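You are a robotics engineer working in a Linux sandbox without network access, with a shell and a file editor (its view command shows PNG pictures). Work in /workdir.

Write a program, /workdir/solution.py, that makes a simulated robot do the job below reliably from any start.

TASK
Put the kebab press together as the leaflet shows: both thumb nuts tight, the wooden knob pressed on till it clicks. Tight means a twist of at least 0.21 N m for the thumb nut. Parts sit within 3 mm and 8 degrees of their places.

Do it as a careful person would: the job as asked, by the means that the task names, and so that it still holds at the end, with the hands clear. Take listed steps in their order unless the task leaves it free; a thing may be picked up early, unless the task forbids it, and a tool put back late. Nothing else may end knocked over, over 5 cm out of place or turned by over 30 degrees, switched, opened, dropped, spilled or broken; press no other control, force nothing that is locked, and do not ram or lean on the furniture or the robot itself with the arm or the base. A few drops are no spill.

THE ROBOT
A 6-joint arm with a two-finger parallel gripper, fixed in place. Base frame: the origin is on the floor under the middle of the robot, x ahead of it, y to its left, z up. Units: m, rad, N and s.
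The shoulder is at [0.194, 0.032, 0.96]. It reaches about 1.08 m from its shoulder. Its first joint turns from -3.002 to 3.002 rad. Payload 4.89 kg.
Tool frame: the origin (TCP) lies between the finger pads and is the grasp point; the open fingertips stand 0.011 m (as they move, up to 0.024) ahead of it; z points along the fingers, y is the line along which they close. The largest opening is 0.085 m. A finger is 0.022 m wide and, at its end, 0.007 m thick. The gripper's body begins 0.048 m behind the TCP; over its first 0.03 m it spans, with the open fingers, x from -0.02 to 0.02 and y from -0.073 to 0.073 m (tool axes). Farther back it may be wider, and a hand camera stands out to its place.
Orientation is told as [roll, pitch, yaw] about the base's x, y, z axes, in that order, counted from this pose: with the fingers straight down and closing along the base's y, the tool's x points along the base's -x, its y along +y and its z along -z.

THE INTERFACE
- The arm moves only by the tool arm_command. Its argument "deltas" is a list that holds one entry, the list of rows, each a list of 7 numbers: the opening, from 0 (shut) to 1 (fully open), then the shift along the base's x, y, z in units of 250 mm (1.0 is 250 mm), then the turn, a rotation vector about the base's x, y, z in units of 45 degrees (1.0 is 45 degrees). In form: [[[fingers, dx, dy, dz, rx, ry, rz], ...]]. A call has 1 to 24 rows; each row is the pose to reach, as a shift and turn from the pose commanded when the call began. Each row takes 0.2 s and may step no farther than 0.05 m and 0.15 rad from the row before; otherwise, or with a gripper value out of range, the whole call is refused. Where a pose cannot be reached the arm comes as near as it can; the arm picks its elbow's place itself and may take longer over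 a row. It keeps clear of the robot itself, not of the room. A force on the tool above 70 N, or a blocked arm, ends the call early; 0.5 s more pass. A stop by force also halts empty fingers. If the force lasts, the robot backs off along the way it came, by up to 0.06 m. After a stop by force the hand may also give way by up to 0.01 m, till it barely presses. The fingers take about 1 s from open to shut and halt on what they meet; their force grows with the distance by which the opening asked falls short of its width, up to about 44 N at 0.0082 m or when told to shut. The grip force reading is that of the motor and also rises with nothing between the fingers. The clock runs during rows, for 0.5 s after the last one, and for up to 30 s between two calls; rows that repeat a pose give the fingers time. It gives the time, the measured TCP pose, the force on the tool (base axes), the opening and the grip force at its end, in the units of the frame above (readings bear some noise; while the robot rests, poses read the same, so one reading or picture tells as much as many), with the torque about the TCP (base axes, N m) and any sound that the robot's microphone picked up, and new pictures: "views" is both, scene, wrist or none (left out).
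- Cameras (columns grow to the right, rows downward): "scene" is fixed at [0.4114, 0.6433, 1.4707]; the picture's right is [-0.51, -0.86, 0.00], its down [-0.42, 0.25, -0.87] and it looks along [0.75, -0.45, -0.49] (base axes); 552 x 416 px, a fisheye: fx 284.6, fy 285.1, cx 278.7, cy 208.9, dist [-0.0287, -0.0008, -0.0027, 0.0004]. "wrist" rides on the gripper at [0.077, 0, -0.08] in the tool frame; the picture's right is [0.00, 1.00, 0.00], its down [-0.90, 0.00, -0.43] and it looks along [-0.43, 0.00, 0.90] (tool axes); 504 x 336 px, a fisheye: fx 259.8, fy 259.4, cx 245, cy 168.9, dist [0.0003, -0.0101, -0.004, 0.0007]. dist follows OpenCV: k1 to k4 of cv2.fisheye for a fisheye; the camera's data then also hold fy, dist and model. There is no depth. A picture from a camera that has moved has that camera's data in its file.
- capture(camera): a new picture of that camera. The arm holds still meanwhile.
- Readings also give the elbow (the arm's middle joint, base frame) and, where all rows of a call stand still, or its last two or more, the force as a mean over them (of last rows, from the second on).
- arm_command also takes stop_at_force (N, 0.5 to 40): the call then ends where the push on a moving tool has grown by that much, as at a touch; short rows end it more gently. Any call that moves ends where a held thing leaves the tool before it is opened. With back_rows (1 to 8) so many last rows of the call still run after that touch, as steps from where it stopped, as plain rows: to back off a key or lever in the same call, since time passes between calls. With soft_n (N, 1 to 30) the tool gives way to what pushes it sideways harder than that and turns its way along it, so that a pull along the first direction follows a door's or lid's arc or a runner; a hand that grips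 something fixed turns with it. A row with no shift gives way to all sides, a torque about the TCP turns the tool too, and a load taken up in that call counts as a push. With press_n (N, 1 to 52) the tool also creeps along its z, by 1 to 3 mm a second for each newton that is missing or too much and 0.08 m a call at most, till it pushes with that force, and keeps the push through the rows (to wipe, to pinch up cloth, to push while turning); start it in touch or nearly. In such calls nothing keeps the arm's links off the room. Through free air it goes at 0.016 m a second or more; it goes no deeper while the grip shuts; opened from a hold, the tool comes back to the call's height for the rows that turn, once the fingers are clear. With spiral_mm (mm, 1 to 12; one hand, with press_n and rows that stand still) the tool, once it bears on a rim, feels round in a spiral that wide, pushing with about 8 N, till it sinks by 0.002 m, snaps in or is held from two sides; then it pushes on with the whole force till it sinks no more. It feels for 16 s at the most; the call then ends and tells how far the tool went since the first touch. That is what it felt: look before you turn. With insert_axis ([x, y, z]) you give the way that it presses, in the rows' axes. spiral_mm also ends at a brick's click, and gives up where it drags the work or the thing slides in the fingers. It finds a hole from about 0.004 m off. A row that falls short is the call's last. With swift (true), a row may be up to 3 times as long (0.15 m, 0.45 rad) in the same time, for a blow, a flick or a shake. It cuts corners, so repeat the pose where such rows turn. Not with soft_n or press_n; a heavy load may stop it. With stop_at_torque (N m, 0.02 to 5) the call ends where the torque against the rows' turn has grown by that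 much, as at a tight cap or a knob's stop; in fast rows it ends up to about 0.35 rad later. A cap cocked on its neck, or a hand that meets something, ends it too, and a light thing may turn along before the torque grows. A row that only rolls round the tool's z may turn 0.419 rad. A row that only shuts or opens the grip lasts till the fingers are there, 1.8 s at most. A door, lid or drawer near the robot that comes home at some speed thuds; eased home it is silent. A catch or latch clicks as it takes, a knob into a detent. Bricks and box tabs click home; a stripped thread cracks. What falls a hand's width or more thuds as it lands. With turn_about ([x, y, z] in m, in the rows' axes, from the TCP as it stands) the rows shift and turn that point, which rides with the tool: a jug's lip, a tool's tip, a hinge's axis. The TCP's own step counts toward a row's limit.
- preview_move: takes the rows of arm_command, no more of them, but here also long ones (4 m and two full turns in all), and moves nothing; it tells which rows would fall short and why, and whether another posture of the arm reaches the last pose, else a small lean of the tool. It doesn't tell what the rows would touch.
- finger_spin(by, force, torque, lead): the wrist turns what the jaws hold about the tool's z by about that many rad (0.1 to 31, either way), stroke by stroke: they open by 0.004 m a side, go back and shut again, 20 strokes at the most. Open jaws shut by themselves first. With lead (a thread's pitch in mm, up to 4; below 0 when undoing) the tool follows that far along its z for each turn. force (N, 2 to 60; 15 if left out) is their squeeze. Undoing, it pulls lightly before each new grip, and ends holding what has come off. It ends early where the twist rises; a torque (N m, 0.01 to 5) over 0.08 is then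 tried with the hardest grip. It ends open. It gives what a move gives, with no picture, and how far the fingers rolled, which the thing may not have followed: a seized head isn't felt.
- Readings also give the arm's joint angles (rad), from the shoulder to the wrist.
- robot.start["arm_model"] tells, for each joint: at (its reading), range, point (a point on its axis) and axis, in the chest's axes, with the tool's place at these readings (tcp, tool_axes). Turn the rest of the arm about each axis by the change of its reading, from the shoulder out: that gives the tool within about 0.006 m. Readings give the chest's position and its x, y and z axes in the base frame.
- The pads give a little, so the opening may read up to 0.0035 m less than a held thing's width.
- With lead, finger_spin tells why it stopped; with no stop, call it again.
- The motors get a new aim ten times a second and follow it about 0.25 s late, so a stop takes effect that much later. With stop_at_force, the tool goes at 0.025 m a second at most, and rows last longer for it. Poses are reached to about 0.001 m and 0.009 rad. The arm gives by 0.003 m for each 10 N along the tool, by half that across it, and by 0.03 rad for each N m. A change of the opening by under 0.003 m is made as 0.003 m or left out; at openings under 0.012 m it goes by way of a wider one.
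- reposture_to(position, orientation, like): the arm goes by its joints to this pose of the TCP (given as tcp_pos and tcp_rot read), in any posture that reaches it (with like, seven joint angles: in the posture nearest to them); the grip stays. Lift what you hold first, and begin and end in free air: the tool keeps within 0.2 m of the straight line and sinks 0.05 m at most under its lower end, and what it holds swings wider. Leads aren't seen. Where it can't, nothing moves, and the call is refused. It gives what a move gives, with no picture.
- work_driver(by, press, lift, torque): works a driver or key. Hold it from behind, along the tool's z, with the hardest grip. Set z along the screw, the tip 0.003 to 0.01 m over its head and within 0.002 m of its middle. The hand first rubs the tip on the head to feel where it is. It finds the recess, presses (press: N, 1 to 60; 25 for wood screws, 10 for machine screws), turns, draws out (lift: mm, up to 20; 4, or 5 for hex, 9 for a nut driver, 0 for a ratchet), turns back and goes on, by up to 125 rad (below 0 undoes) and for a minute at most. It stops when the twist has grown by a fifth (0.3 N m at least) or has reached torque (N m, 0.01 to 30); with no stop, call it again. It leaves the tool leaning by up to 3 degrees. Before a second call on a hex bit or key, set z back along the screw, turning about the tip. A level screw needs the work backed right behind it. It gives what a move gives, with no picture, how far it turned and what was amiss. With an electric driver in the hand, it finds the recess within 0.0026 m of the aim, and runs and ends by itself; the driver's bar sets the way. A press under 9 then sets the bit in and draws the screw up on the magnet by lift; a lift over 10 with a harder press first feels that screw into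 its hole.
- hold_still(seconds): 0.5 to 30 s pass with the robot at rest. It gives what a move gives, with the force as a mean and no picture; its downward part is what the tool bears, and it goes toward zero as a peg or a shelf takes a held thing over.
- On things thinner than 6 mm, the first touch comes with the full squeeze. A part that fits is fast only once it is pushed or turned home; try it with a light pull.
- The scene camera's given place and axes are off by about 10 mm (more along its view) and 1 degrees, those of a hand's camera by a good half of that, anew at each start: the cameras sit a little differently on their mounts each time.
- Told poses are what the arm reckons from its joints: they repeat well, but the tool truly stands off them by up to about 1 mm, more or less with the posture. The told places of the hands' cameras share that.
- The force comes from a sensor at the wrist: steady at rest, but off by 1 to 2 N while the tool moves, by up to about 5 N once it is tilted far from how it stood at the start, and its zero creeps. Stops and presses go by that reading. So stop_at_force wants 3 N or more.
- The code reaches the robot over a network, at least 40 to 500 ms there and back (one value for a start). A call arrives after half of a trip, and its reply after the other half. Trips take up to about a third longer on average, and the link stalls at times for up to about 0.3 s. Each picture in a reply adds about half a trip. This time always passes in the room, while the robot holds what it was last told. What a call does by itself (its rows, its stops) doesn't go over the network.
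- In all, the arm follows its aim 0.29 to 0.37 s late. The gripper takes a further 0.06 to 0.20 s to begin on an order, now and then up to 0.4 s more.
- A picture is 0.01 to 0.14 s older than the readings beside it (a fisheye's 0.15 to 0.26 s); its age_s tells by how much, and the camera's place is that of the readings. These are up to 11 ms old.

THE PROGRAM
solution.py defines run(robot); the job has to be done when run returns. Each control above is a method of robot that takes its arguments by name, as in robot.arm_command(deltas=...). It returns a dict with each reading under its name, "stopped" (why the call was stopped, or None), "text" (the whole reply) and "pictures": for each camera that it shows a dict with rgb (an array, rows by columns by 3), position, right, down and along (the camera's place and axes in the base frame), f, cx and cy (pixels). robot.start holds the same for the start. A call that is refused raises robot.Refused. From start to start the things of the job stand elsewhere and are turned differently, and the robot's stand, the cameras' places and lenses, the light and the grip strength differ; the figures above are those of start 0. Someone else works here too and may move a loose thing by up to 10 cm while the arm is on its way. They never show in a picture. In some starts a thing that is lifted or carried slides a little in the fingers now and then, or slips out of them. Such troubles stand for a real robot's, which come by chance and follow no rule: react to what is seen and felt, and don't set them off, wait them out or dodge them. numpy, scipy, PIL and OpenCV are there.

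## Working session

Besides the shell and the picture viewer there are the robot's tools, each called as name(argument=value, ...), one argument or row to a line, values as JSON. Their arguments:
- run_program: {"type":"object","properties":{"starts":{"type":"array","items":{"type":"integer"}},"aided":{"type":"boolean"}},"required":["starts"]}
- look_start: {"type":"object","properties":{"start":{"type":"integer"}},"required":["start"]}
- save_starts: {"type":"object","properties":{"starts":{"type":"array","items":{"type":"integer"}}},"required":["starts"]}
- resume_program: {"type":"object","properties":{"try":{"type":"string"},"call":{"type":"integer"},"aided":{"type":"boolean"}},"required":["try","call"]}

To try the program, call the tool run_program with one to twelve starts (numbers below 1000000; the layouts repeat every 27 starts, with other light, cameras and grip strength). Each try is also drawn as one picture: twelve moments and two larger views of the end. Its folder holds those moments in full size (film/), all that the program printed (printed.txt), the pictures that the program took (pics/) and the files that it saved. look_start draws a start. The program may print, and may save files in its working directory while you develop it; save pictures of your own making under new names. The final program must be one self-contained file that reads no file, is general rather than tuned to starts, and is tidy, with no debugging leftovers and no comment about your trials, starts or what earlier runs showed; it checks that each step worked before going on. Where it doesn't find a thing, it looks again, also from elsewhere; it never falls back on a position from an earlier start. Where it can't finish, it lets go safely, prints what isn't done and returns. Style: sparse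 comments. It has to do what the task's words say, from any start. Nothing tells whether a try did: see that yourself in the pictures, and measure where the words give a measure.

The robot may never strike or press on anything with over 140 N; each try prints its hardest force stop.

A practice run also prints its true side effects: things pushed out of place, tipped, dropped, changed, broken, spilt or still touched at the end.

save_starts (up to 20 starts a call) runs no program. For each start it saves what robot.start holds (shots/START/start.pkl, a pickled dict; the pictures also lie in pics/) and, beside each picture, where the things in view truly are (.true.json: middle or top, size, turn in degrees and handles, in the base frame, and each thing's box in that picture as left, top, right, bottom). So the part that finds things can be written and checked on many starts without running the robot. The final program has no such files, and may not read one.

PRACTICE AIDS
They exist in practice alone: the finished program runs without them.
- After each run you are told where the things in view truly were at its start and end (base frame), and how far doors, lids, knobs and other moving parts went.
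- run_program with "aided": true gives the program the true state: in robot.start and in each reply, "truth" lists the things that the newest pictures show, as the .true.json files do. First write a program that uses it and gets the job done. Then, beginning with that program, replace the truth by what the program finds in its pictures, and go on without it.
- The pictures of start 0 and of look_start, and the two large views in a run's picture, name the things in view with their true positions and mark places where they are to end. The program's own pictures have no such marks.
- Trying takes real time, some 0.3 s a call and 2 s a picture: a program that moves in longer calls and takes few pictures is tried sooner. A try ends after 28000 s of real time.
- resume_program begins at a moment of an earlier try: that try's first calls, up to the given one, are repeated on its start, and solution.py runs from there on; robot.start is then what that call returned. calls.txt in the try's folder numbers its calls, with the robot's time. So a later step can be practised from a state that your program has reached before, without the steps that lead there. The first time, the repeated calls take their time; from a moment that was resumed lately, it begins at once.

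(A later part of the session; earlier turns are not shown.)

View /workdir/tmp/ends_039.png

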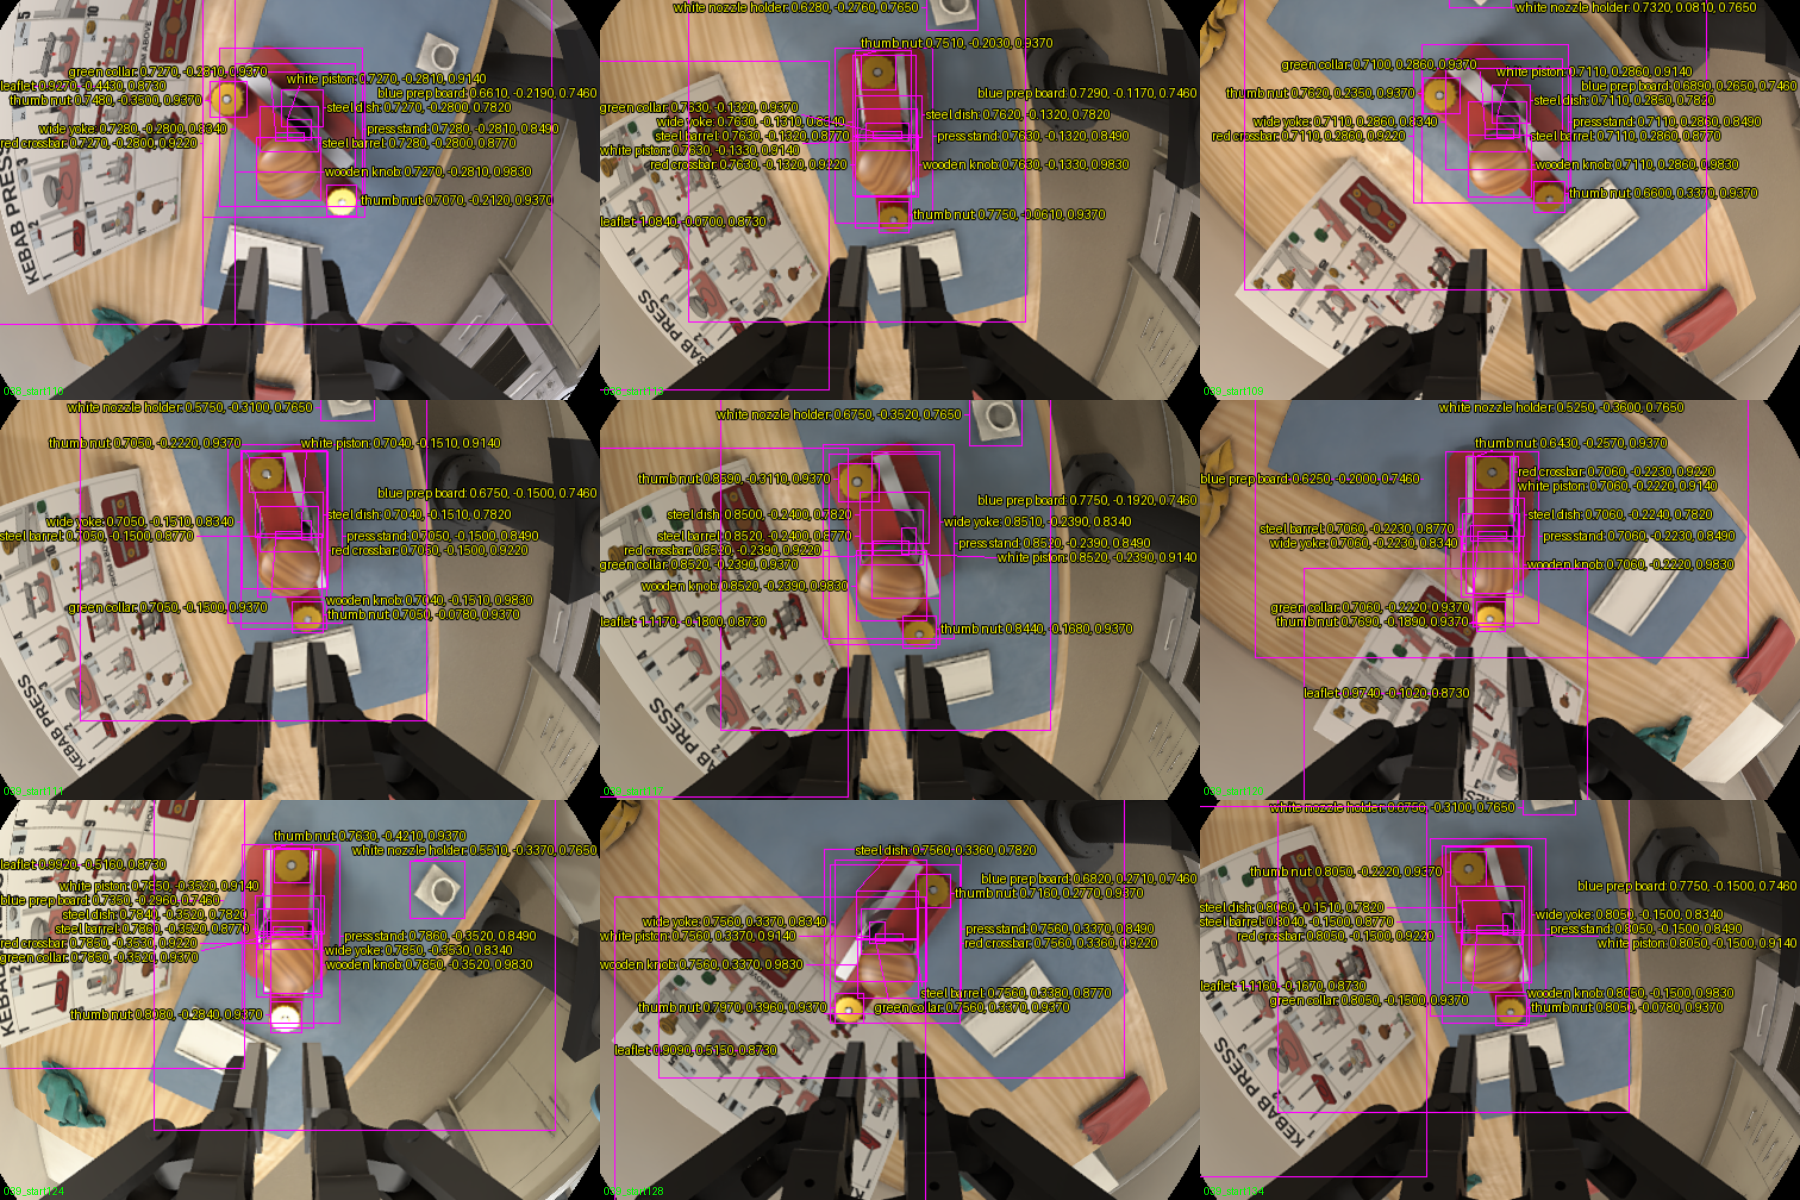

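```bash
cd /workdir; sed -n 420,790p solution.py
```

```text
        return distance(things, points[:, None] + along[..., None] * unit(rays)[:, None], 0.0001).min(1) > -0.0001

    def edges(self, thing, others=()):
        """Visible edge points of a thing, their pixels, and the edges' normals in the picture."""
        edges = thing.kind.edges(carry(undo(thing.pose), self.camera[None, :3, 3])[0]) @ thing.pose[:3, :3].T
        edges[:, 0] += thing.place
        edges = edges[self.shows(edges[:, 0])]
        edges = edges[self.clear(edges[:, 0] + 0.0005 * edges[:, 2], {thing, *others})]
        uv = self.pixels(edges[:, 0])
        along = unit(self.pixels(edges[:, 0] + 1e-5 * edges[:, 1]) - uv)
        return edges[:, 0], uv, along[:, ::-1] * [-1, 1]

    def balance(self, board, fallback):
        """Takes the board's colour as the reference for all colours."""
        points = carry(board.pose, BOARD.body * [1, 1, 0] + BOARD.height * Z)
        points = points[self.shows(points)]
        self.reference = fallback
        if len(points) > 12:
            colours = np.log(sample(self.rgb, self.pixels(points)[None])[0] + 5)
            blueness = colours[:, 2] - colours[:, 0]
            self.reference = np.median(colours[blueness >= np.median(blueness)], 0)
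        self.tints = {}

    def tinted(self, colour):
        """How well each pixel has this colour."""
        if colour not in self.tints:
            r, g, b = np.moveaxis(np.log(cv2.GaussianBlur(self.rgb, (0, 0), 0.8) + 5) - self.reference, -1, 0)
            margins = COLOURS[colour](r - g, b - g, (r + g + b) / 3)
            self.tints[colour] = np.clip(0.5 + np.min(margins, 0) / 0.08, 0, 1).astype(np.float32)
        return self.tints[colour]

    def tint(self, colour, points):
        return sample(self.tinted(colour), self.pixels(points.reshape(len(points), -1, 3))).reshape(points.shape[:-1])

    @cached_property
    def ridges(self):
        """For each of eight directions, how clearly each pixel lies on an edge that faces that way."""
        smooth = cv2.GaussianBlur(self.rgb, (0, 0), 0.9)
        gx, gy = (cv2.Sobel(smooth, -1, *order, ksize=1) / 2 for order in ((1, 0), (0, 1)))
        xx, xy, yy = dot(gx, gx), dot(gx, gy), dot(gy, gy)
        maps = []
        for angle in np.arange(8) * np.pi / 8:
            c, s = float(np.cos(angle)), float(np.sin(angle))
            power = np.maximum(c * c * xx + 2 * c * s * xy + s * s * yy, 0)
            peak = power / (cv2.dilate(power, np.ones((3, 3))) + 1e-3)
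            maps.append(cv2.GaussianBlur(peak * power / (4 * (xx + yy) - 3 * power + 16), (0, 0), 0.6))
        return np.array(maps, np.float16)

    def support(self, uv, normals):
        uv = np.clip(np.rint(uv), 0, np.array(self.mask.shape[::-1]) - 1).astype(int)
        return self.ridges[direction(normals, 8), uv[..., 1], uv[..., 0]].astype(np.float32)

    def gaps(self, uv, normals, reach, colour):
        """How far along each normal the picture's edge lies, and how much to trust it; afar, only the colour counts."""
        image = self.light if reach < 6 else cv2.merge([self.tinted(colour)] * 3)
        offsets = np.arange(-reach - 1, reach + 1.1, 0.5)
        across = uv[:, None] + offsets[:, None] * normals[:, None]
        aside = normals[:, None, ::-1] * [-0.8, 0.8]
        light = sum(sample(image, across + side * aside, cv2.INTER_CUBIC) for side in (-1, 1)) / 2
        steep = norm(light[:, 2:] - light[:, :-2], axis=2)
        before, here, after, offsets = steep[:, :-2], steep[:, 1:-1], steep[:, 2:], offsets[2:-2]
        contrast = here / (np.maximum(light[:, 2:-2].max(2), 0) + 0.01) ** 0.6
        merit = (here > before) & (here >= after)
        merit = merit * contrast ** 2 / (contrast ** 2 + 0.06 ** 2) * np.exp(-(offsets / reach) ** 2)
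        best = np.arange(len(uv)), merit.argmax(1)
        bend = np.minimum(before[best] - 2 * here[best] + after[best], -1e-9)
        return offsets[best[1]] + np.clip(0.25 * (before[best] - after[best]) / bend, -0.5, 0.5), merit[best]


# ---------------------------------------------------------------- fitting

def nudge(frame, delta):
    """The motion of a shift and turn (six numbers) along and about a frame's axes."""
    delta = np.asarray(delta)
    return frame @ shift(delta[..., :3]) @ turn(delta[..., 3:]) @ undo(frame)


def levers(points, slopes, frame):
    return np.c_[slopes @ frame[:3, :3], np.cross(points - frame[:3, 3], slopes) @ frame[:3, :3]]


def fit(views, groups, others, spread, reaches=(3, 2, 1.5), frame=None, mount=None):
    """Moves each rigid group of things, and the mount if given, till the edges match the pictures."""
    homes = [[thing.pose for thing in group] for group in groups]
    frames = [shift(group[0].middle) if frame is None else frame for group in groups]
    prior = (np.r_[np.tile(spread, len(groups)), [0.006] * 3, [0.012] * 3] + 1e-6) ** -2.0
    delta, home_mount = np.zeros(len(prior)), views[0].mount.pose
    for reach in reaches:
        rows = []
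        for view, (i, group) in product(views, enumerate(groups)):
            for thing in group:
                points, uv, normals = view.edges(thing, others)
                if len(points):
                    slopes = dot(view.slopes(points), normals[:, None])
                    row = np.zeros((len(points), len(prior)))
                    row[:, 6 * i:6 * i + 6] = levers(points, slopes, frames[i])
                    row[:, -6:] = -levers(points, slopes, view.camera) if mount else 0
                    rows.append((row, *view.gaps(uv, normals, reach, thing.kind.colour)))
        if not rows:
            return
        J, gaps, trust = (np.concatenate(column) for column in zip(*rows))
        step = 0 * delta
        for scale in (0.8, 0.5, 0.35, 0.35, 0.35):
            weighted = J.T * trust / (1 + ((gaps - J @ step) / (scale * reach)) ** 2)
            step = np.linalg.solve(weighted @ J + np.diag(prior), weighted @ gaps - prior * delta)
        delta += step
        for i, group in enumerate(groups):
            for thing, home in zip(group, homes[i]):
                thing.pose = nudge(frames[i], delta[6 * i:6 * i + 6]) @ home
        if mount:
            mount.pose = home_mount @ nudge(np.eye(4), delta[-6:])


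def search(views, group, others, motions, effort=60000):
    """The mean support of the group's edges after each of these small motions."""
    total, count = np.zeros(len(motions)), 0
    for view, thing in product(views, group):
        points, _, normals = view.edges(thing, others)
        skip = 1 + len(points) * len(motions) // effort
        total += skip * view.support(view.pixels(carry(motions, points[::skip])), normals[::skip]).sum(-1)
        count += len(points)
    return total / max(count, 20)


def slide(views, group, others, reach, step, yaws=(0,), effort=60000):
    """Moves a group over the table to where its edges are best supported."""
    ticks = np.arange(-reach, reach + step / 2, step)
    motions = nudge(shift(group[0].middle), [(x, y, 0, 0, 0, yaw) for x, y, yaw in product(ticks, ticks, yaws)])
    scores = search(views, group, others, motions, effort)
    for thing in group:
        thing.pose = motions[scores.argmax()] @ thing.pose
    return scores.max()


def edge_evidence(views, thing, others):
    """From 0 to 1, how well its edges, of every direction and in every view, speak for a thing being there."""
    groups, seen = [], 0
    for view in views:
        _, uv, normals = view.edges(thing, others)
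        support, bins = view.support(uv, normals), direction(normals, 4)
        groups += [(support[bins == i].mean(), np.sum(bins == i)) for i in np.unique(bins)]
        seen += len(uv) > 20
    if not seen:
        return 0
    means, counts = np.array(groups).T
    coverage = counts.sum() / (counts.sum() + 15) * (2 + min(seen, 3)) / (2 + min(len(views), 3))
    return coverage * (np.exp(np.average(np.log(means + 0.03), weights=np.minimum(counts, 12))) - 0.03)


def evidence(views, thing, others):
    """The same for its edges and colour together."""
    tints, others = [], [other for other in others if other is not thing]
    for view in views:
        points = carry(thing.pose, thing.kind.core)
        points = points[view.shows(points)]
        points = points[view.clear(points, others)] if others else points
        if len(points):
            glare = sample(view.rgb, view.pixels(points)[None])[0, :, :2].min(1) > 248
            tints.append(np.maximum(view.tint(thing.kind.colour, points), 0.4 * glare))
    return edge_evidence(views, thing, others) * min(1, 0.3 + 1.5 * np.concatenate(tints).mean()) if tints else 0


# ---------------------------------------------------------------- finding things

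def ranked(entries):
    return sorted(entries, key=lambda entry: -entry[0])


def blue_patch(views):
    """Pose and size of the bluest large patch at the board's height."""
    ticks = np.arange(-1.3, 1.3, 0.01)
    grid = np.stack([*np.meshgrid(ticks, ticks), np.full((len(ticks),) * 2, BOARD_TOP)], -1)
    blue, seen = np.zeros((2, *grid.shape[:2]))
    for view in views:
        r, g, b = np.moveaxis(np.log(sample(view.rgb, view.pixels(grid)) + 2), -1, 0)
        ok = view.shows(grid) & (unit(view.camera[:3, 3] - grid)[..., 2] > 0.35) & (g > 3.5) & (abs(2 * g - r - b) < 0.15)
        blue += ok * (b - r + 1)
        seen += ok
    blue /= np.maximum(seen, 1)
    labels, _ = ndimage.label(ndimage.binary_opening(blue > max(ndimage.median_filter(blue, 9).max() - 0.17, 0.85)))
    sizes = np.bincount(labels.ravel(), minlength=2)[1:]
    if sizes.max() < 60:
        return None, 0
    centre, size, angle = cv2.minAreaRect(grid[labels == sizes.argmax() + 1][:, :2].astype(np.float32))
    at = shift([*centre, TABLE_TOP]) @ turn(Z, np.radians(angle + 90 * (size[1] > size[0])))
    return at @ turn(Z, np.pi * (at[:3, 1] @ (at[:3, 3] - BASE) < 0)), np.array([max(size), min(size)])


def leaflet_pose(views, board):
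    """Where the leaflet leans behind the board: white above its foot, and not in front of it."""
    trials = np.array(list(product(np.arange(-0.16, 0.07, 0.02), np.arange(0.21, 0.31, 0.005), np.arange(-0.36, 0.37, 0.04))))
    feet = board.pose @ shift(trials * [1, 1, 0]) @ turn(Z, trials[:, 2])
    foot, lean = np.linspace(-0.205, 0.205, 30)[:, None] * X, turn(X, -0.47)
    on, before = carry(feet @ lean, np.vstack([foot + 0.008 * Z, foot + 0.02 * Z])), carry(feet, np.vstack([foot - 0.008 * Y, foot - 0.016 * Y]))
    scores = sum(view.shows(on) * view.shows(before) * (view.tint("white", on) - view.tint("white", before)) for view in views)
    return feet[scores.sum(1).argmax()] @ lean


def supports(kind, place, ground, radius=0.012):
    """The heights on which a thing may lie at this place."""
    ring = place + radius * turn(Z, np.arange(8) * np.pi / 4)[:, :3, 0]
    return np.unique(np.round([*terrain(ground, np.vstack([ring, place])), *(BOARD_TOP + rise for rise in RISES.get(kind, ()))], 4))


def footprint(kind, tilt, yaw, cell):
    size = int(norm(kind.half) / cell) + 4
    points = carry(resting(kind, 0 * Z, tilt, yaw), kind.body)[:, :2] / cell + size
    inside = cv2.fillConvexPoly(np.zeros((2 * size + 1,) * 2, np.float32), cv2.convexHull(np.rint(points).astype(np.int32)), 1)
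    around = cv2.dilate(inside, np.ones((7, 7))) - inside
    return inside / inside.sum() - 0.6 * around / around.sum()


def rim_match(kind, views, plane, weights, cell):
    """How clearly a circle as wide as the kind's top shows round each point of a plane."""
    total = 0
    for view, weight in zip(views, weights):
        flat = sample(cv2.GaussianBlur(view.rgb, (0, 0), 1), view.pixels(plane))
        slope = cv2.Sobel(flat, -1, 1, 0, ksize=1) + 1j * cv2.Sobel(flat, -1, 0, 1, ksize=1)
        total = total + weight * dot(slope, slope) / (dot(abs(slope), abs(slope)) + 600)
    total /= sum(weights) + 0.1
    ticks = np.arange(-20, 21) * cell
    spot = ticks + 1j * ticks[:, None]
    ring = np.exp(-((abs(spot) - kind.half[0] + 0.001) / cell) ** 2)
    ring = ring / ring.sum() * np.exp(2j * np.angle(spot))
    return cv2.filter2D(total.real, -1, ring.real) + cv2.filter2D(total.imag, -1, ring.imag)


def guesses(kind, views, board, others):
    """Places, tilts and headings at which the kind's colour fills its footprint, best first."""
    cell, found = 0.003, []
    cells = np.meshgrid(np.arange(-0.6, 0.6, cell), np.arange(-0.22, 0.36, cell), BOARD.height)
    grid = np.concatenate(cells, -1) @ board.pose[:3, :3].T + board.place
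    grid[..., 2] = terrain([board, *others], grid)
    for tilt in kind.rests:
        body = carry(resting(kind, 0 * Z, tilt), kind.body)
        wide = norm(body[:, :2], axis=1)
        by_rim = kind.colour == "steel" and not tilt
        plane = grid + Z * (kind.height if by_rim else body[wide > 0.8 * wide.max(), 2].mean())
        seen = [view.shows(plane) * np.maximum(unit(view.camera[:3, 3] - plane)[..., 2] - 0.4, 0) for view in views]
        heat = sum(weight * view.tint(kind.colour, plane) for weight, view in zip(seen, views)) / (sum(seen) + 0.1)
        heat = (heat * (distance(others, plane + 0.001 * Z, 0.001) > 0)).astype(np.float32)
        if kind.round:
            yaws = np.arange(0, np.pi * (2 - (kind.flips and tilt > 1.5)), 0.26) if np.sin(tilt) > 0.1 else np.zeros(1)
        else:
            yaws = np.arange(0, np.pi, 0.06)
        match = np.array([cv2.filter2D(heat, -1, footprint(kind, tilt, yaw, cell)) for yaw in yaws])
        if by_rim:
            match = 1.5 * rim_match(kind, views, plane, seen, cell)[None]
        best = match.max(0)
        for i, j in np.argwhere((best == ndimage.maximum_filter(best, 11)) & (best > 0.1)):
            likely = yaws[match[:, i, j] >= (0.8 if kind.round else 0.97) * best[i, j]]
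            found.append((best[i, j], grid[i, j], tilt, likely + heading(board.pose[:3, 0])))
    return ranked(found)


def sunk(thing, board):
    """Whether the thing would be stuck in the board."""
    body, core = carry(thing.pose, thing.kind.body), carry(thing.pose, thing.kind.core)
    return np.any(body[:, 2] < terrain([board], core) - 0.003)


def settle(views, thing, others, board):
    """Fits a thing freely, then lays it flat if it is close to a way in which it can lie; gives its evidence."""
    kind = thing.kind
    fit(views, [[thing]], others, [0.004, 0.004, 0.003, 0.1, 0.1, 0.1], (3, 2, 2, 1.5))
    free, score = thing.pose, evidence(views, thing, others)
    body = carry(free, kind.body)
    tilt = kind.rests[abs(kind.rests - np.arccos(free[2, 2].clip(-1, 1))).argmin()]
    height = min(supports(kind, thing.middle, [board, *others], 0.02), key=lambda z: abs(z - body[:, 2].min()))
    yaw = heading(free[:3, 2]) + np.pi / 2 if np.sin(tilt) > 0.1 else heading(free[:3, 0])
    thing.pose = resting(kind, np.r_[thing.middle[:2], height], tilt, yaw)
    fit(views, [[thing]], others, [0.004, 0.004, 0, 0, 0, 0.1])
    flat = evidence(views, thing, others) * (not sunk(thing, board))
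    close = norm(thing.pose[:3, 2] - free[:3, 2]) < 0.07 and abs(body[:, 2].min() - height) < 0.004
    if flat > (0.75 if close else 0.9) * score:
        return flat
    thing.pose = free
    return score * (0.5 if sunk(thing, board) else 0.9)


def collides(thing, others):
    inside = distance(others, carry(thing.pose, thing.kind.core), 0.001) < -0.001
    return inside.mean() > 0.15 or any(other.kind is thing.kind and norm(other.middle - thing.middle) < 0.011 for other in others)


def nearest(views, place, count):
    return sorted(views, key=lambda view: norm(view.camera[:3, 3] - place) + (not view.shows(place)))[:count]


def leaning(kind, views, place, yaws, board, others):
    """The likeliest poses of a thing that leans on something near this place."""
    if kind.round:
        attitudes = [(tilt, yaw, 0) for tilt in np.arange(0.25, 1.6 if kind.flips else 3.1, 0.25)
                     for yaw in np.linspace(0, 2 * np.pi, int(24 * np.sin(tilt)) + 2, endpoint=False)]
    else:
        attitudes = product(np.arange(-1.2, 1.7, 0.4), yaws[0] + np.array([-0.12, 0, 0.12]), np.arange(-0.7, 0.71, 0.14))
    heights = supports(kind, place, [board, *others], kind.half.max())[:3]
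    trials = [Thing(kind, resting(kind, np.r_[place[:2], z], *attitude)) for attitude, z in product(attitudes, heights)]
    scores = [slide(views, [trial], [], 0.021, 0.003, effort=15000) for trial in trials]
    trials = [trials[i] for i in np.argsort(scores)[::-1] if not collides(trials[i], others)][:12]
    random = np.random.default_rng(0)
    for trial, scale in product(trials, (1, 0.6, 0.3)):
        motions = nudge(shift(trial.middle), random.normal(size=(1000, 6)) * np.repeat([0.003, 0.08], 3) * scale)
        trial.pose = motions[search(views, [trial], others, motions).argmax()] @ trial.pose
    return sorted(trials, key=lambda trial: -evidence(views, trial, others))[:4]


def locate(kind, views, board, others, near=None):
    """Things of this kind that the pictures may show, each with its evidence, best first; near a place, also leaning ones."""
    found, best = [], 0
    hints = [hint for hint in guesses(kind, views, board, others) if near is None or norm(hint[1][:2] - near[:2]) < 0.08]
    for match, place, tilt, yaws in hints[:30]:
        if best > 0.45 and match < 0.7 * hints[0][0]:
            break
        heights = supports(kind, place, [board, *others])
        trials = [Thing(kind, resting(kind, np.r_[place[:2], z], tilt, yaw)) for z, yaw in product(heights, yaws)]
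        turns = (-0.02, 0, 0.02) if not kind.round else (0,) if np.sin(tilt) < 0.1 else (-0.1, -0.05, 0, 0.05, 0.1)
        scores = [slide(nearest(views, place, 4), [trial], [], 0.012, 0.002, turns) * (1 - sunk(trial, board) / 2)
                  for trial in trials]
        trial = trials[np.argmax(scores)]
        if max(scores) > 0.6 * best and not collides(trial, others):
            found.append((settle(views, trial, others, board), trial))
            best = max(best, found[-1][0])
    if near is not None and hints and best < 0.42:
        _, place, _, yaws = hints[0]
        trials = leaning(kind, nearest(views, place, 3), place, yaws, board, others)
        found += [(settle(views, trial, others, board), trial) for trial in trials]
    return ranked(found)


# ---------------------------------------------------------------- moving

def joint_line(A, B):
    """Poses on the way from A (left out) to B along which the joints turn evenly."""
    (a, b), _ = inverse(np.array([A, B]))
    count = int(abs(b - a) @ [140, 140, 90, 50, 50, 22]) + 1
    path = forward(np.linspace(a, b, count + 1)[1:])
    path[-1] = B
    return path


def raised(T, height):
    """The pose lifted to a height, and drawn in as far as the reach demands."""
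    inward = unit((BASE - T[:3, 3]) * [1, 1, 0])
    poses = shift(np.arange(0, 0.3, 0.01)[:, None] * inward + max(height - T[2, 3], 0) * Z) @ T
    return poses[np.argmax(inverse(poses)[0][:, 2] > min(0.3, inverse(T)[0][2] - 0.01))]


class Arm:
    """The robot's controls, and moves that keep clear of the known things."""

    def __init__(self, robot):
        self.robot = robot
        self.things, self.held, self.grip, self.clicked = [], None, None, False
        self.read(robot.start)
        self.opening = min(self.width, 0.085)
        self.mount = Mount(robot.start["pictures"]["wrist"], self.tool)
        self.first_view = View(robot.start["pictures"]["wrist"], self.tool, self.width, self.mount)
        self.random = np.random.default_rng(0)

    def read(self, reply):
        self.tool = pose(Rotation.from_euler("xyz", reply["tcp_rot"]).as_matrix(), reply["tcp_pos"]) @ DOWN
        self.width, self.force, self.moment = reply["width"], np.array(reply["force"]), np.array(reply["moment"])
        self.reply = reply
        self.clicked |= "snap" in reply.get("text", "").partition("heard")[2]
        if self.held:
            self.held.pose = self.tool @ self.grip
        return reply

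    def call(self, control, **arguments):
        try:
```

```bash
cd /workdir; sed -n 790,1130p solution.py
```

```text
        try:
            return self.read(getattr(self.robot, control)(**arguments))
        except self.robot.Refused as refusal:
            raise Trouble(f"a move was refused ({refusal})") from refusal

    def send(self, poses, **options):
        rows = [[self.opening / 0.085, *(T[:3, 3] - self.tool[:3, 3]) / 0.25, *rotation_between(self.tool, T) / (np.pi / 4)]
                for T in poses]
        return self.call("arm_command", deltas=[np.round(rows, 6).tolist()], **options)

    def snap(self):
        self.send([self.tool] * 2, views="wrist")
        return View(self.reply["pictures"]["wrist"], self.tool, self.width, self.mount)

    def fingers(self, opening):
        self.opening = float(np.clip(opening, 0, 0.085))
        self.send([self.tool] * 4)

    def gaps(self, poses, width=None, load=None, skip=()):
        """Gaps between the things and each bit of the arm and its load (points in the tool frame); -1 out of reach."""
        now = inverse(self.tool)[0]
        q, ok = inverse(np.asarray(poses), np.maximum(np.maximum(Q_LOW - now, now - Q_HIGH) + 0.005, 0))
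        balls = hand_balls(max(self.width, self.opening) if width is None else width)
        if load is not None:
            balls = np.vstack([balls, np.c_[load, np.zeros(len(load))]])
        centres, radii = arm_balls(q[ok], balls)
        gaps = np.full((*ok.shape, len(radii)), -1.0)
        gaps[ok] = distance([thing for thing in self.things if thing not in skip], centres, radii + 0.05) - radii
        return gaps

    def clearance(self, poses):
        return self.gaps(poses, load=carry(self.grip, self.held.kind.body) if self.held else None).min(-1)

    def follow(self, legs):
        """Goes along dense paths, the slower the nearer they come to things."""
        rows, last = [], self.tool
        for path in legs:
            gaps = ndimage.minimum_filter1d(self.clearance(path), 9)
            for i, gap in enumerate(gaps):
                ahead = path[min(i + 1, len(path) - 1)]
                move, swing = norm(ahead[:3, 3] - last[:3, 3]), norm(rotation_between(last, ahead))
                if i == len(path) - 1 or move > np.clip(0.8 * gap, 0.012, 0.04) or swing > np.clip(4 * gap, 0.07, 0.135):
                    rows.append(last := path[i])
            rows.append(last)
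        for first in range(0, len(rows), 22):
            batch = rows[first:first + 22]
            if self.send(batch)["stopped"]:
                raise Trouble(f"the arm was {self.reply['stopped'].split(';')[0]}")
            if norm(self.tool[:3, 3] - batch[-1][:3, 3]) > 0.015 or norm(rotation_between(self.tool, batch[-1])) > 0.06:
                raise Trouble("the arm fell short")
        if norm(self.tool[:3, 3] - last[:3, 3]) > 0.003:
            self.send([last])

    def creep(self, goal, force=5, step=0.004, **options):
        """Goes straight toward the goal till it touches something; tells whether it got there."""
        rows = line(self.tool, goal, step, 0.02)
        for first in range(0, len(rows), 24):
            if self.send(rows[first:first + 24], stop_at_force=force, **options)["stopped"]:
                return False
        return True

    def back_off(self):
        """Draws the hand back along its fingers, as far as that is free."""
        path = line(self.tool, self.tool @ shift(-BACK * Z), 0.005)
        free = np.r_[self.clearance(path) > min(self.clearance([self.tool])[0], 0) - 0.004, False]
        if free[0]:
            self.follow([path[:free.argmin()]])

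    def route(self, goal):
        """Legs of a roomy way to the goal, else of the least narrow one; None if there is none."""
        start = self.tool
        ends = np.maximum(self.clearance([start, goal]), [-0.01, -1])
        best, least = None, 0.005

        def vias():
            for height in (0, 0.85, 0.9, 0.96, 1.02, 1.07, 1.12):
                yield raised(start, height), raised(goal, height)
            for _ in range(60):
                height = self.random.uniform(0.95, 1.12)
                yield [raised(shift(self.random.normal(0, 0.05, 3) * [1, 1, 0]) @ T, height) for T in (start, goal)]

        for up, over in vias() if ends[1] > -0.01 else ():
            legs = [line(start, up, 0.005, 0.04), joint_line(up, over), line(over, goal, 0.005, 0.04)]
            path = np.concatenate(legs)
            steps = np.einsum("nij,nij->n", path[1:, :3, :3], path[:-1, :3, :3])
            if steps.min() < 2.99 or norm(np.diff(path[:, :3, 3], axis=0), axis=1).max() > 0.02:
                continue
            off = [norm(path[:, :3, 3] - T[:3, 3], axis=1) for T in (start, goal)]
            gaps = np.where(off[0] < 0.006, 1, self.clearance(path))
            wanted = np.repeat([0.01, 0.025, 0.01], [len(leg) for leg in legs])
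            tight = gaps < np.minimum(np.minimum(ends[0] + 0.15 * off[0], ends[1] + 0.15 * off[1]) - 0.004, wanted)
            if (room := gaps[tight].min(initial=1)) > least:
                best, least = [leg for leg in legs[:2] if len(leg) > 1] + legs[2:], room
            if not tight.any():
                break
        return best

    def go(self, goal):
        legs = self.route(goal)
        if legs is None:
            raise Trouble("no free way")
        self.follow(legs)

    def bring(self, goal):
        """Takes the held thing to the goal, low for as much of the way as there is room."""
        stop, least = None, norm((goal - self.tool)[:2, 3]) - 0.04
        for height in self.tool[2, 3] + np.arange(0.04, 0.17, 0.03):
            path = joint_line(raised(self.tool, height), shift((height - goal[2, 3]) * Z) @ goal)[::2]
            columns = shift(np.arange(0, max(goal[2, 3] - height, 0.01), 0.04)[:, None, None] * Z) @ path
            free = np.r_[self.clearance(columns).min(0) > 0.03, False].argmin()
            if free and (cost := norm((goal - path[free - 1])[:2, 3]) + 0.6 * (height - self.tool[2, 3])) < least:
                stop, least = path[free - 1], cost
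        if stop is not None and (legs := self.route(stop)):
            self.follow(legs)
        self.go(goal)

    def rise(self, height):
        """Takes the hand up; where no way seems free, by feel."""
        goal = raised(self.tool, height)
        if legs := self.route(goal):
            self.follow(legs)
        elif not self.creep(goal, 10):
            raise Trouble("the hand is caught")

    def look(self, target, offset, side):
        """A picture of the target from about this offset, with the camera on this side of the hand; None if there is no way."""
        scatter = self.random.normal(size=(1200, 3)) * np.linspace(0, 0.12, 1200)[:, None]
        along = -unit(offset + scatter)
        right = unit(np.cross(self.random.normal(size=(1200, 3)), along))
        cameras = pose(np.stack([right, np.cross(along, right), along], -1), target + offset + scatter)
        poses = cameras @ turn(X, -0.12) @ undo(self.mount.pose)
        cost = norm(scatter, axis=1) - 0.06 * poses[:, :3, 0] @ side
        cost[self.gaps(poses, 0.085).min(-1) < 0.025] = np.inf
        for i in np.argsort(cost)[:min(6, np.isfinite(cost).sum())]:
            if legs := self.route(poses[i]):
                self.follow(legs)
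                if self.opening < 0.085:
                    self.fingers(0.085)
                return self.snap()


# ---------------------------------------------------------------- choosing grips

PLAY, BACK = 0.014, 0.05


def holds(kind):
    """Tool poses in the kind's frame at which it can be gripped, and a cost for each."""
    pitches = np.radians(np.arange(-165, 181, 15))
    poses = np.concatenate([at @ turn(Y, pitches) @ shift((bite - fingertip(kind.size)) * Z) for at, bite in kind.spots])
    costs = np.repeat(0.15 * np.arange(len(kind.spots)), len(pitches))
    balls = hand_balls(kind.size + PLAY)
    gaps = distance([Thing(kind, np.eye(4))], carry(poses, balls[:, :3]), 0.06) - balls[:, 3]
    return poses[gaps.min(1) > 0.002], costs[gaps.min(1) > 0.002]


def alike(kind, cants=(0,)):
    """Motions after which the kind looks the same; canted ones are made good as the jaws shut."""
    middle = shift(kind.height / 2 * Z)
    spins = np.linspace(0, 2 * np.pi, 24 if kind.round else 2, endpoint=False)
    flips = (0, np.pi) if kind.flips else (0,)
    return np.array([middle @ turn(Z, spin) @ turn(X, flip + cant) @ undo(middle)
                     for spin, flip, cant in product(spins, flips, cants)])


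class Hand(Arm):
    """Chooses how to hold things."""

    def rate(self, poses, size, rises, skip=(), margin=0.001, play=PLAY):
        """Cost of shutting or opening the jaws at each pose, given that the shut hand also goes this much higher."""
        costs = np.full(poses.shape[:-2], np.inf)
        q, ok = inverse(poses)
        ok &= poses[..., 2, 2] < -0.4
        costs[ok] = np.arccos(np.minimum(-poses[ok][:, 2, 2], 1)) ** 2 + 2 * np.maximum(0.5 - q[ok][:, 2], 0) ** 2
        costs[ok] += 0.1 * np.maximum(abs(q[ok][:, 5]) - 2, 0) + 0.01 * abs(q[ok][:, 5] - inverse(self.tool)[0][5])
        checks = [(0, back, size + play) for back in (0, BACK / 3, BACK / 1.5, BACK)] + [(rise, 0, size) for rise in rises]
        for rise, back, width in checks:
            ok = np.isfinite(costs)
            gaps = self.gaps(shift(rise * Z) @ poses[ok] @ shift(-back * Z), width, skip=skip)
            crowding = 0.03 * np.sum(np.maximum(1 - gaps / 0.012, 0) ** 2, -1)
            costs[ok] += np.where(gaps.min(-1) > margin, crowding, np.inf)
        return costs

    def best(self, kind, poses, grips, rises, skip=(), **leeway):
        """For each grip, the cost of the best of the thing's poses, and that pose."""
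        costs = self.rate(poses @ grips[:, None], kind.size, rises, skip, **leeway)
        return costs.min(1), poses[costs.argmin(1)]

    def fingertips(self, place):
        """Tool poses, turned and leaning every way, that put the shut fingertips at this place."""
        tips = DOWN @ turn(Y, np.radians([0, 8, -8, 16, -16, 32, -32])) @ shift(-fingertip(0) * Z)
        return (shift(place) @ turn(Z, np.arange(24) * np.pi / 12) @ tips[:, None]).reshape(-1, 4, 4)

    def plan(self, part, goals, rises, upright=False, cant=0, play=PLAY):
        """The first of the goals to which the part can be taken, the grip for that, and the tool's pose; else None."""
        kind = part.kind
        grips, costs = holds(kind)
        more, poses = self.best(kind, part.pose @ alike(kind, {-cant, cant}), grips, (0, 0.01), [part], play=play)
        ok = np.isfinite(more) & (grips[:, 2, 2] < (-0.999 if upright else 2))
        grips, poses, costs = grips[ok], poses[ok], (costs + more)[ok]
        for goal in goals if ok.any() else ():
            totals = costs + self.best(kind, goal @ alike(kind), grips, rises, [part])[0]
            if np.isfinite(totals).any():
                i = totals.argmin()
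                return goal, grips[i], poses[i] @ grips[i]


# ---------------------------------------------------------------- keeping track

class Bench(Hand):
    """Keeps track of where things are."""

    board, press, last_held = None, (), None

    @property
    def scenery(self):
        """All that may hide a part."""
        return [thing for thing in self.things if thing.kind not in (TABLE, BOARD, FENCE, AIRSPACE)] + [self.held] * bool(self.held)

    @property
    def loose(self):
        return [thing for thing in self.things if thing.kind in PARTS and thing not in self.press]

    def snap(self):
        view = super().snap()
        if self.board:
            view.balance(self.board, self.reference)
        return view

    @contextmanager
    def avoiding(self, thing):
        self.things.append(thing)
        try:
            yield
        finally:
            self.things.remove(thing)

    def looks(self, shots):
        views = [view for shot in shots if (view := self.look(*shot))]
        if not views:
            raise Trouble("there is no place to look from")
        return views

    def tour(self):
        """Pictures of the whole board."""
        R, middle = self.board.pose[:3, :3], self.board.place
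        with self.avoiding(Thing(AIRSPACE, self.board.pose)):
            return self.looks((middle + along * R[:, 0], R @ offset, R @ side) for along, offset, side in (
                (-0.22, (-0.1, -0.1, 0.33), -X), (-0.25, (0.06, 0.03, 0.33), X), (0, (0, 0.06, 0.35), Y),
                (0.25, (0.1, -0.1, 0.33), X), (0.22, (-0.06, 0.03, 0.33), -X), (0, (0, -0.17, 0.3), -Y)))

    def circle(self, target, out, up, angles):
        """Pictures of a place from several sides, counted from the robot's."""
        sides = turn(Z, np.array(angles))[:, :3, :3] @ unit((BASE - target) * [1, 1, 0])
        return self.looks((target, out * side + up * Z, side) for side in sides)

    def find_board(self):
        self.things = [Thing(TABLE, shift(0.885 * Z))]
        views = [self.first_view]
        sweep = [0, -1, 1, -2, 2]
        for attempt in range(12):
            at, size = blue_patch(views[-3:] if attempt < 2 else views[1:][-3:])
            if attempt and np.all(abs(size - 2 * BOARD.half[:2]) < [0.05, 0.04]):
                break
            target = at[:3, 3] if at is not None and attempt % 4 < 3 else None
            if target is None:
                target = carry(turn(Z, sweep[0]), np.array([[0.7, 0, TABLE_TOP]]))[0]
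                sweep.append(sweep.pop(0))
            views += self.circle(target, 0.1, 0.42, [0])
        else:
            raise Trouble("the board is not in sight")
        self.board = Thing(BOARD, at)
        views[-1].balance(self.board, np.log([100, 120, 140]))
        self.reference = views[-1].reference
        self.things = [Thing(TABLE, shift((TABLE_TOP - 0.1) * Z)), self.board, Thing(FENCE, at)]
        return views[-1]

    def confirm(self, thing, views, reach=0.003, test=evidence):
        """Refines where a thing stands, and gives the evidence for its being there."""
        slide(views, [thing], self.scenery, reach, 0.001)
        fit(views, [[thing]], self.scenery, [0.002, 0.002, 0, 0, 0, 0.02])
        score = test(views, thing, self.scenery)
        return score

    def missing(self, kind):
        return sum(thing.kind is kind for thing in self.things) < PARTS.count(kind)

    def add(self, found, least=0.3):
        """Takes the best of the found things as known, if enough speaks for it."""
        for score, thing in found[:1]:
            if score > least:
                thing.sure = score > 0.36 and thing.pose[2, 2] > 0.999 and thing.kind is not KNOB
                self.things.append(thing)
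                return thing

    def spot(self, kind, views, least=0.3):
        return self.add(locate(kind, views, self.board, self.scenery), least)

    def close_up(self, thing):
        """What a close look shows where a thing seems to be, however it may lie there."""
        with self.avoiding(thing):
            views = self.circle(thing.middle, 0.11, 0.17 + thing.kind.height / 2, (-1.2, 0.2, 1.6))
        found = locate(thing.kind, views, self.board, self.scenery, thing.middle)
        return ranked(found + [(settle(views, thing, self.scenery, self.board), thing)])

    def study(self, part):
        self.things.remove(part)
        if found := self.add(self.close_up(part)):
            found.sure = True

    def seek(self, kind):
        """Looks for a thing on and round the board, and takes a close look at whatever is like it."""
        spots = np.array([(x, abs(x) / 6, BOARD.height) for x in (0, 0.27, -0.27, 0.5, -0.5)])
        places = sorted(carry(self.board.pose, spots), key=lambda place: norm(place - self.last_held))
        seen, found = [], []
        for place in [np.r_[self.last_held[:2], BOARD_TOP], *places]:
            views = self.circle(place, 0.11, 0.3, (-1.5, 0, 1.5, 3))
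            for score, thing in locate(kind, views, self.board, self.scenery)[:3]:
                if score > 0.15 and all(norm(thing.middle - other) > 0.04 for other in seen):
                    seen.append(thing.middle)
                    found = ranked(found + self.close_up(thing))
                    if found[0][0] > 0.4:
                        break
            if thing := self.add(found, 0.25 if place is places[-1] else 0.34):
                thing.sure = True
                return thing
        raise Trouble(f"the {kind.name} is not in sight")

    def calibrate(self, views):
        flat = [[thing] for thing in self.loose if thing.pose[2, 2] > 0.999]
        fit(views, flat + [self.press], self.scenery, [0.003, 0.003, 0, 0, 0, 0.02], (3, 2, 1.5, 1.5), mount=self.mount)

    def survey(self):
        """Calibrates the camera and finds everything."""
        self.board, self.press = None, ()
        views = [self.find_board()]
        self.last_held = self.board.place
        self.things.append(Thing(LEAFLET, self.board.pose @ shift([-0.05, 0.22, 0]) @ turn(X, -0.47)))
        views += self.tour()
        fit(views, [[self.board]], [], [0.02, 0.02, 0, 0, 0, 0.05], (30, 20, 14, 10, 7, 6, 3, 3, 2, 2, 2), mount=self.mount)
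        if evidence(views, self.board, []) < 0.33:
```

```bash
cd /workdir; cp solution.py tmp/solution_039.py; awk 'length>120{print NR": "$0}' solution.py; echo; grep -n "self.moment\|\.moment" solution.py; python3 -m pyflakes solution.py 2>&1 | head; which black autopep8 yapf ruff; cat dev/build.py; grep -n -A6 "def confirm" src/*.py
```

```text
261: STAND = Kind("stand", "red", [slab(0, 3, 12, box=(170, 90)), slab(3, 18, 12, box=(199, 123)), slab(18, 21, 39.4, bore=37.3)]
272: NOZZLE = Kind("nozzle", "brass", [slab(0, 10, 11, 15.5), slab(10, 28, 15.5), slab(28, 40, 24.8, bore=10.5)], (0, 65, 180),
284:             dome=[(12, 13.6), (15, 18.8), (17.6, 23.5), (22, 23.8), (26, 23.8), (30, 23.5), (33.3, 20.5), (34.6, 15), (36, 5)],
595:         ok = view.shows(grid) & (unit(view.camera[:3, 3] - grid)[..., 2] > 0.35) & (g > 3.5) & (abs(2 * g - r - b) < 0.15)
610:     trials = np.array(list(product(np.arange(-0.16, 0.07, 0.02), np.arange(0.21, 0.31, 0.005), np.arange(-0.36, 0.37, 0.04))))
613:     on, before = carry(feet @ lean, np.vstack([foot + 0.008 * Z, foot + 0.02 * Z])), carry(feet, np.vstack([foot - 0.008 * Y, foot - 0.016 * Y]))
614:     scores = sum(view.shows(on) * view.shows(before) * (view.tint("white", on) - view.tint("white", before)) for view in views)
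621:     return np.unique(np.round([*terrain(ground, np.vstack([ring, place])), *(BOARD_TOP + rise for rise in RISES.get(kind, ()))], 4))
627:     inside = cv2.fillConvexPoly(np.zeros((2 * size + 1,) * 2, np.float32), cv2.convexHull(np.rint(points).astype(np.int32)), 1)
702:     return inside.mean() > 0.15 or any(other.kind is thing.kind and norm(other.middle - thing.middle) < 0.011 for other in others)
715:         attitudes = product(np.arange(-1.2, 1.7, 0.4), yaws[0] + np.array([-0.12, 0, 0.12]), np.arange(-0.7, 0.71, 0.14))
728:     """Things of this kind that the pictures may show, each with its evidence, best first; near a place, also leaning ones."""
730:     hints = [hint for hint in guesses(kind, views, board, others) if near is None or norm(hint[1][:2] - near[:2]) < 0.08]
796:         rows = [[self.opening / 0.085, *(T[:3, 3] - self.tool[:3, 3]) / 0.25, *rotation_between(self.tool, T) / (np.pi / 4)]
831:                 if i == len(path) - 1 or move > np.clip(0.8 * gap, 0.012, 0.04) or swing > np.clip(4 * gap, 0.07, 0.135):
915:         """A picture of the target from about this offset, with the camera on this side of the hand; None if there is no way."""
939:     poses = np.concatenate([at @ turn(Y, pitches) @ shift((bite - fingertip(kind.size)) * Z) for at, bite in kind.spots])
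965:         checks = [(0, back, size + play) for back in (0, BACK / 3, BACK / 1.5, BACK)] + [(rise, 0, size) for rise in rises]
1007:         return [thing for thing in self.things if thing.kind not in (TABLE, BOARD, FENCE, AIRSPACE)] + [self.held] * bool(self.held)
1129:         fit(views, [[self.board]], [], [0.02, 0.02, 0, 0, 0, 0.05], (30, 20, 14, 10, 7, 6, 3, 3, 2, 2, 2), mount=self.mount)
1190:     """Where a part goes, how high it is let go, and the things that it is threaded onto or into (mm above the board)."""
1323:         cost = 0.08 * norm(grid - near, axis=1) - np.minimum(room, 0.07) + np.maximum(norm((grid - BASE)[:, :2], axis=1) - 0.8, 0)
1367:         room = distance([thing for thing in self.scenery if thing is not part], body + 0.003 * Z + shifts[:, :, None], 0.02).min(2)
1377:             costs = self.rate(poses, 0, ()) + sum(self.rate(shift(k * way) @ poses, 0, (), [part]) for k in (0.022, 0.045))
1442:         seated = self.confirm(part, [self.snap()], 0.006, edge_evidence) > 0.3 and norm(part.place - seat[:3, 3]) < 0.0024
1526:             if on_board and serves(at, 0.012) and distance(around, carry(line(stand.pose, at, 0.02), STAND.body), 0.02).min() > 0.008:
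1540:             costs = costs[:, None] + self.rate(poses, POLE.size, ()) + self.rate(shift(way) @ poses, POLE.size, (), self.press)
1552:             before, after = (carry(stand.pose, post[None])[0] - pivot + k * (self.tool - grasp)[:3, 3] * [1, 1, 0] for k in (0, 1))
1553:             motion = nudge(shift(pivot), [*(after - norm(before) * unit(after)), 0, 0, np.cross(unit(before), unit(after))[2]])
1616:                     if np.isfinite(self.best(part.kind, perch @ alike(part.kind), undo(self.grip)[None], (0, 0.02), margin=-0.0015)[0]):

782:        self.width, self.force, self.moment = reply["width"], np.array(reply["force"]), np.array(reply["moment"])
python3.13: No module named pyflakes
import glob,sys,re
def source(debug=True,files=None):
    out=''
    for f in sorted(files or glob.glob('/workdir/src/*.py')):
        if not debug and f.endswith('_dbg.py'): continue
        t=open(f).read()
        if not debug: t=''.join(l for l in t.splitlines(True) if '#dbg' not in l)
        out+=t
    return out
if __name__=='__main__':
    final='final' in sys.argv
    extra=''.join(open(a).read() for a in sys.argv[1:] if a.endswith('.py'))
    open('/workdir/solution.py','w').write(source(not final)+extra)
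    open('/workdir/dev/k.py','w').write(source(True))
    print('built','final' if final else 'debug',len(source(not final).splitlines()),'lines')
src/h_job.py:73:    def confirm(self, thing, views, reach=0.003, test=evidence):
src/h_job.py-74-        """Refines where a thing stands, and gives the evidence for its being there."""
src/h_job.py-75-        slide(views, [thing], self.scenery, reach, 0.001)
src/h_job.py-76-        fit(views, [[thing]], self.scenery, [0.002, 0.002, 0, 0, 0, 0.02])
src/h_job.py-77-        score = test(views, thing, self.scenery)
src/h_job.py-78-        note(self, "confirm", round(score, 2), describe(self, thing))  #dbg
src/h_job.py-79-        return scorewhich: no black in (/usr/local/sbin:/usr/local/bin:/usr/sbin:/usr/bin:/sbin:/bin)
which: no autopep8 in (/usr/local/sbin:/usr/local/bin:/usr/sbin:/usr/bin:/sbin:/bin)
which: no yapf in (/usr/local/sbin:/usr/local/bin:/usr/sbin:/usr/bin:/sbin:/bin)
which: no ruff in (/usr/local/sbin:/usr/local/bin:/usr/sbin:/usr/bin:/sbin:/bin)
```

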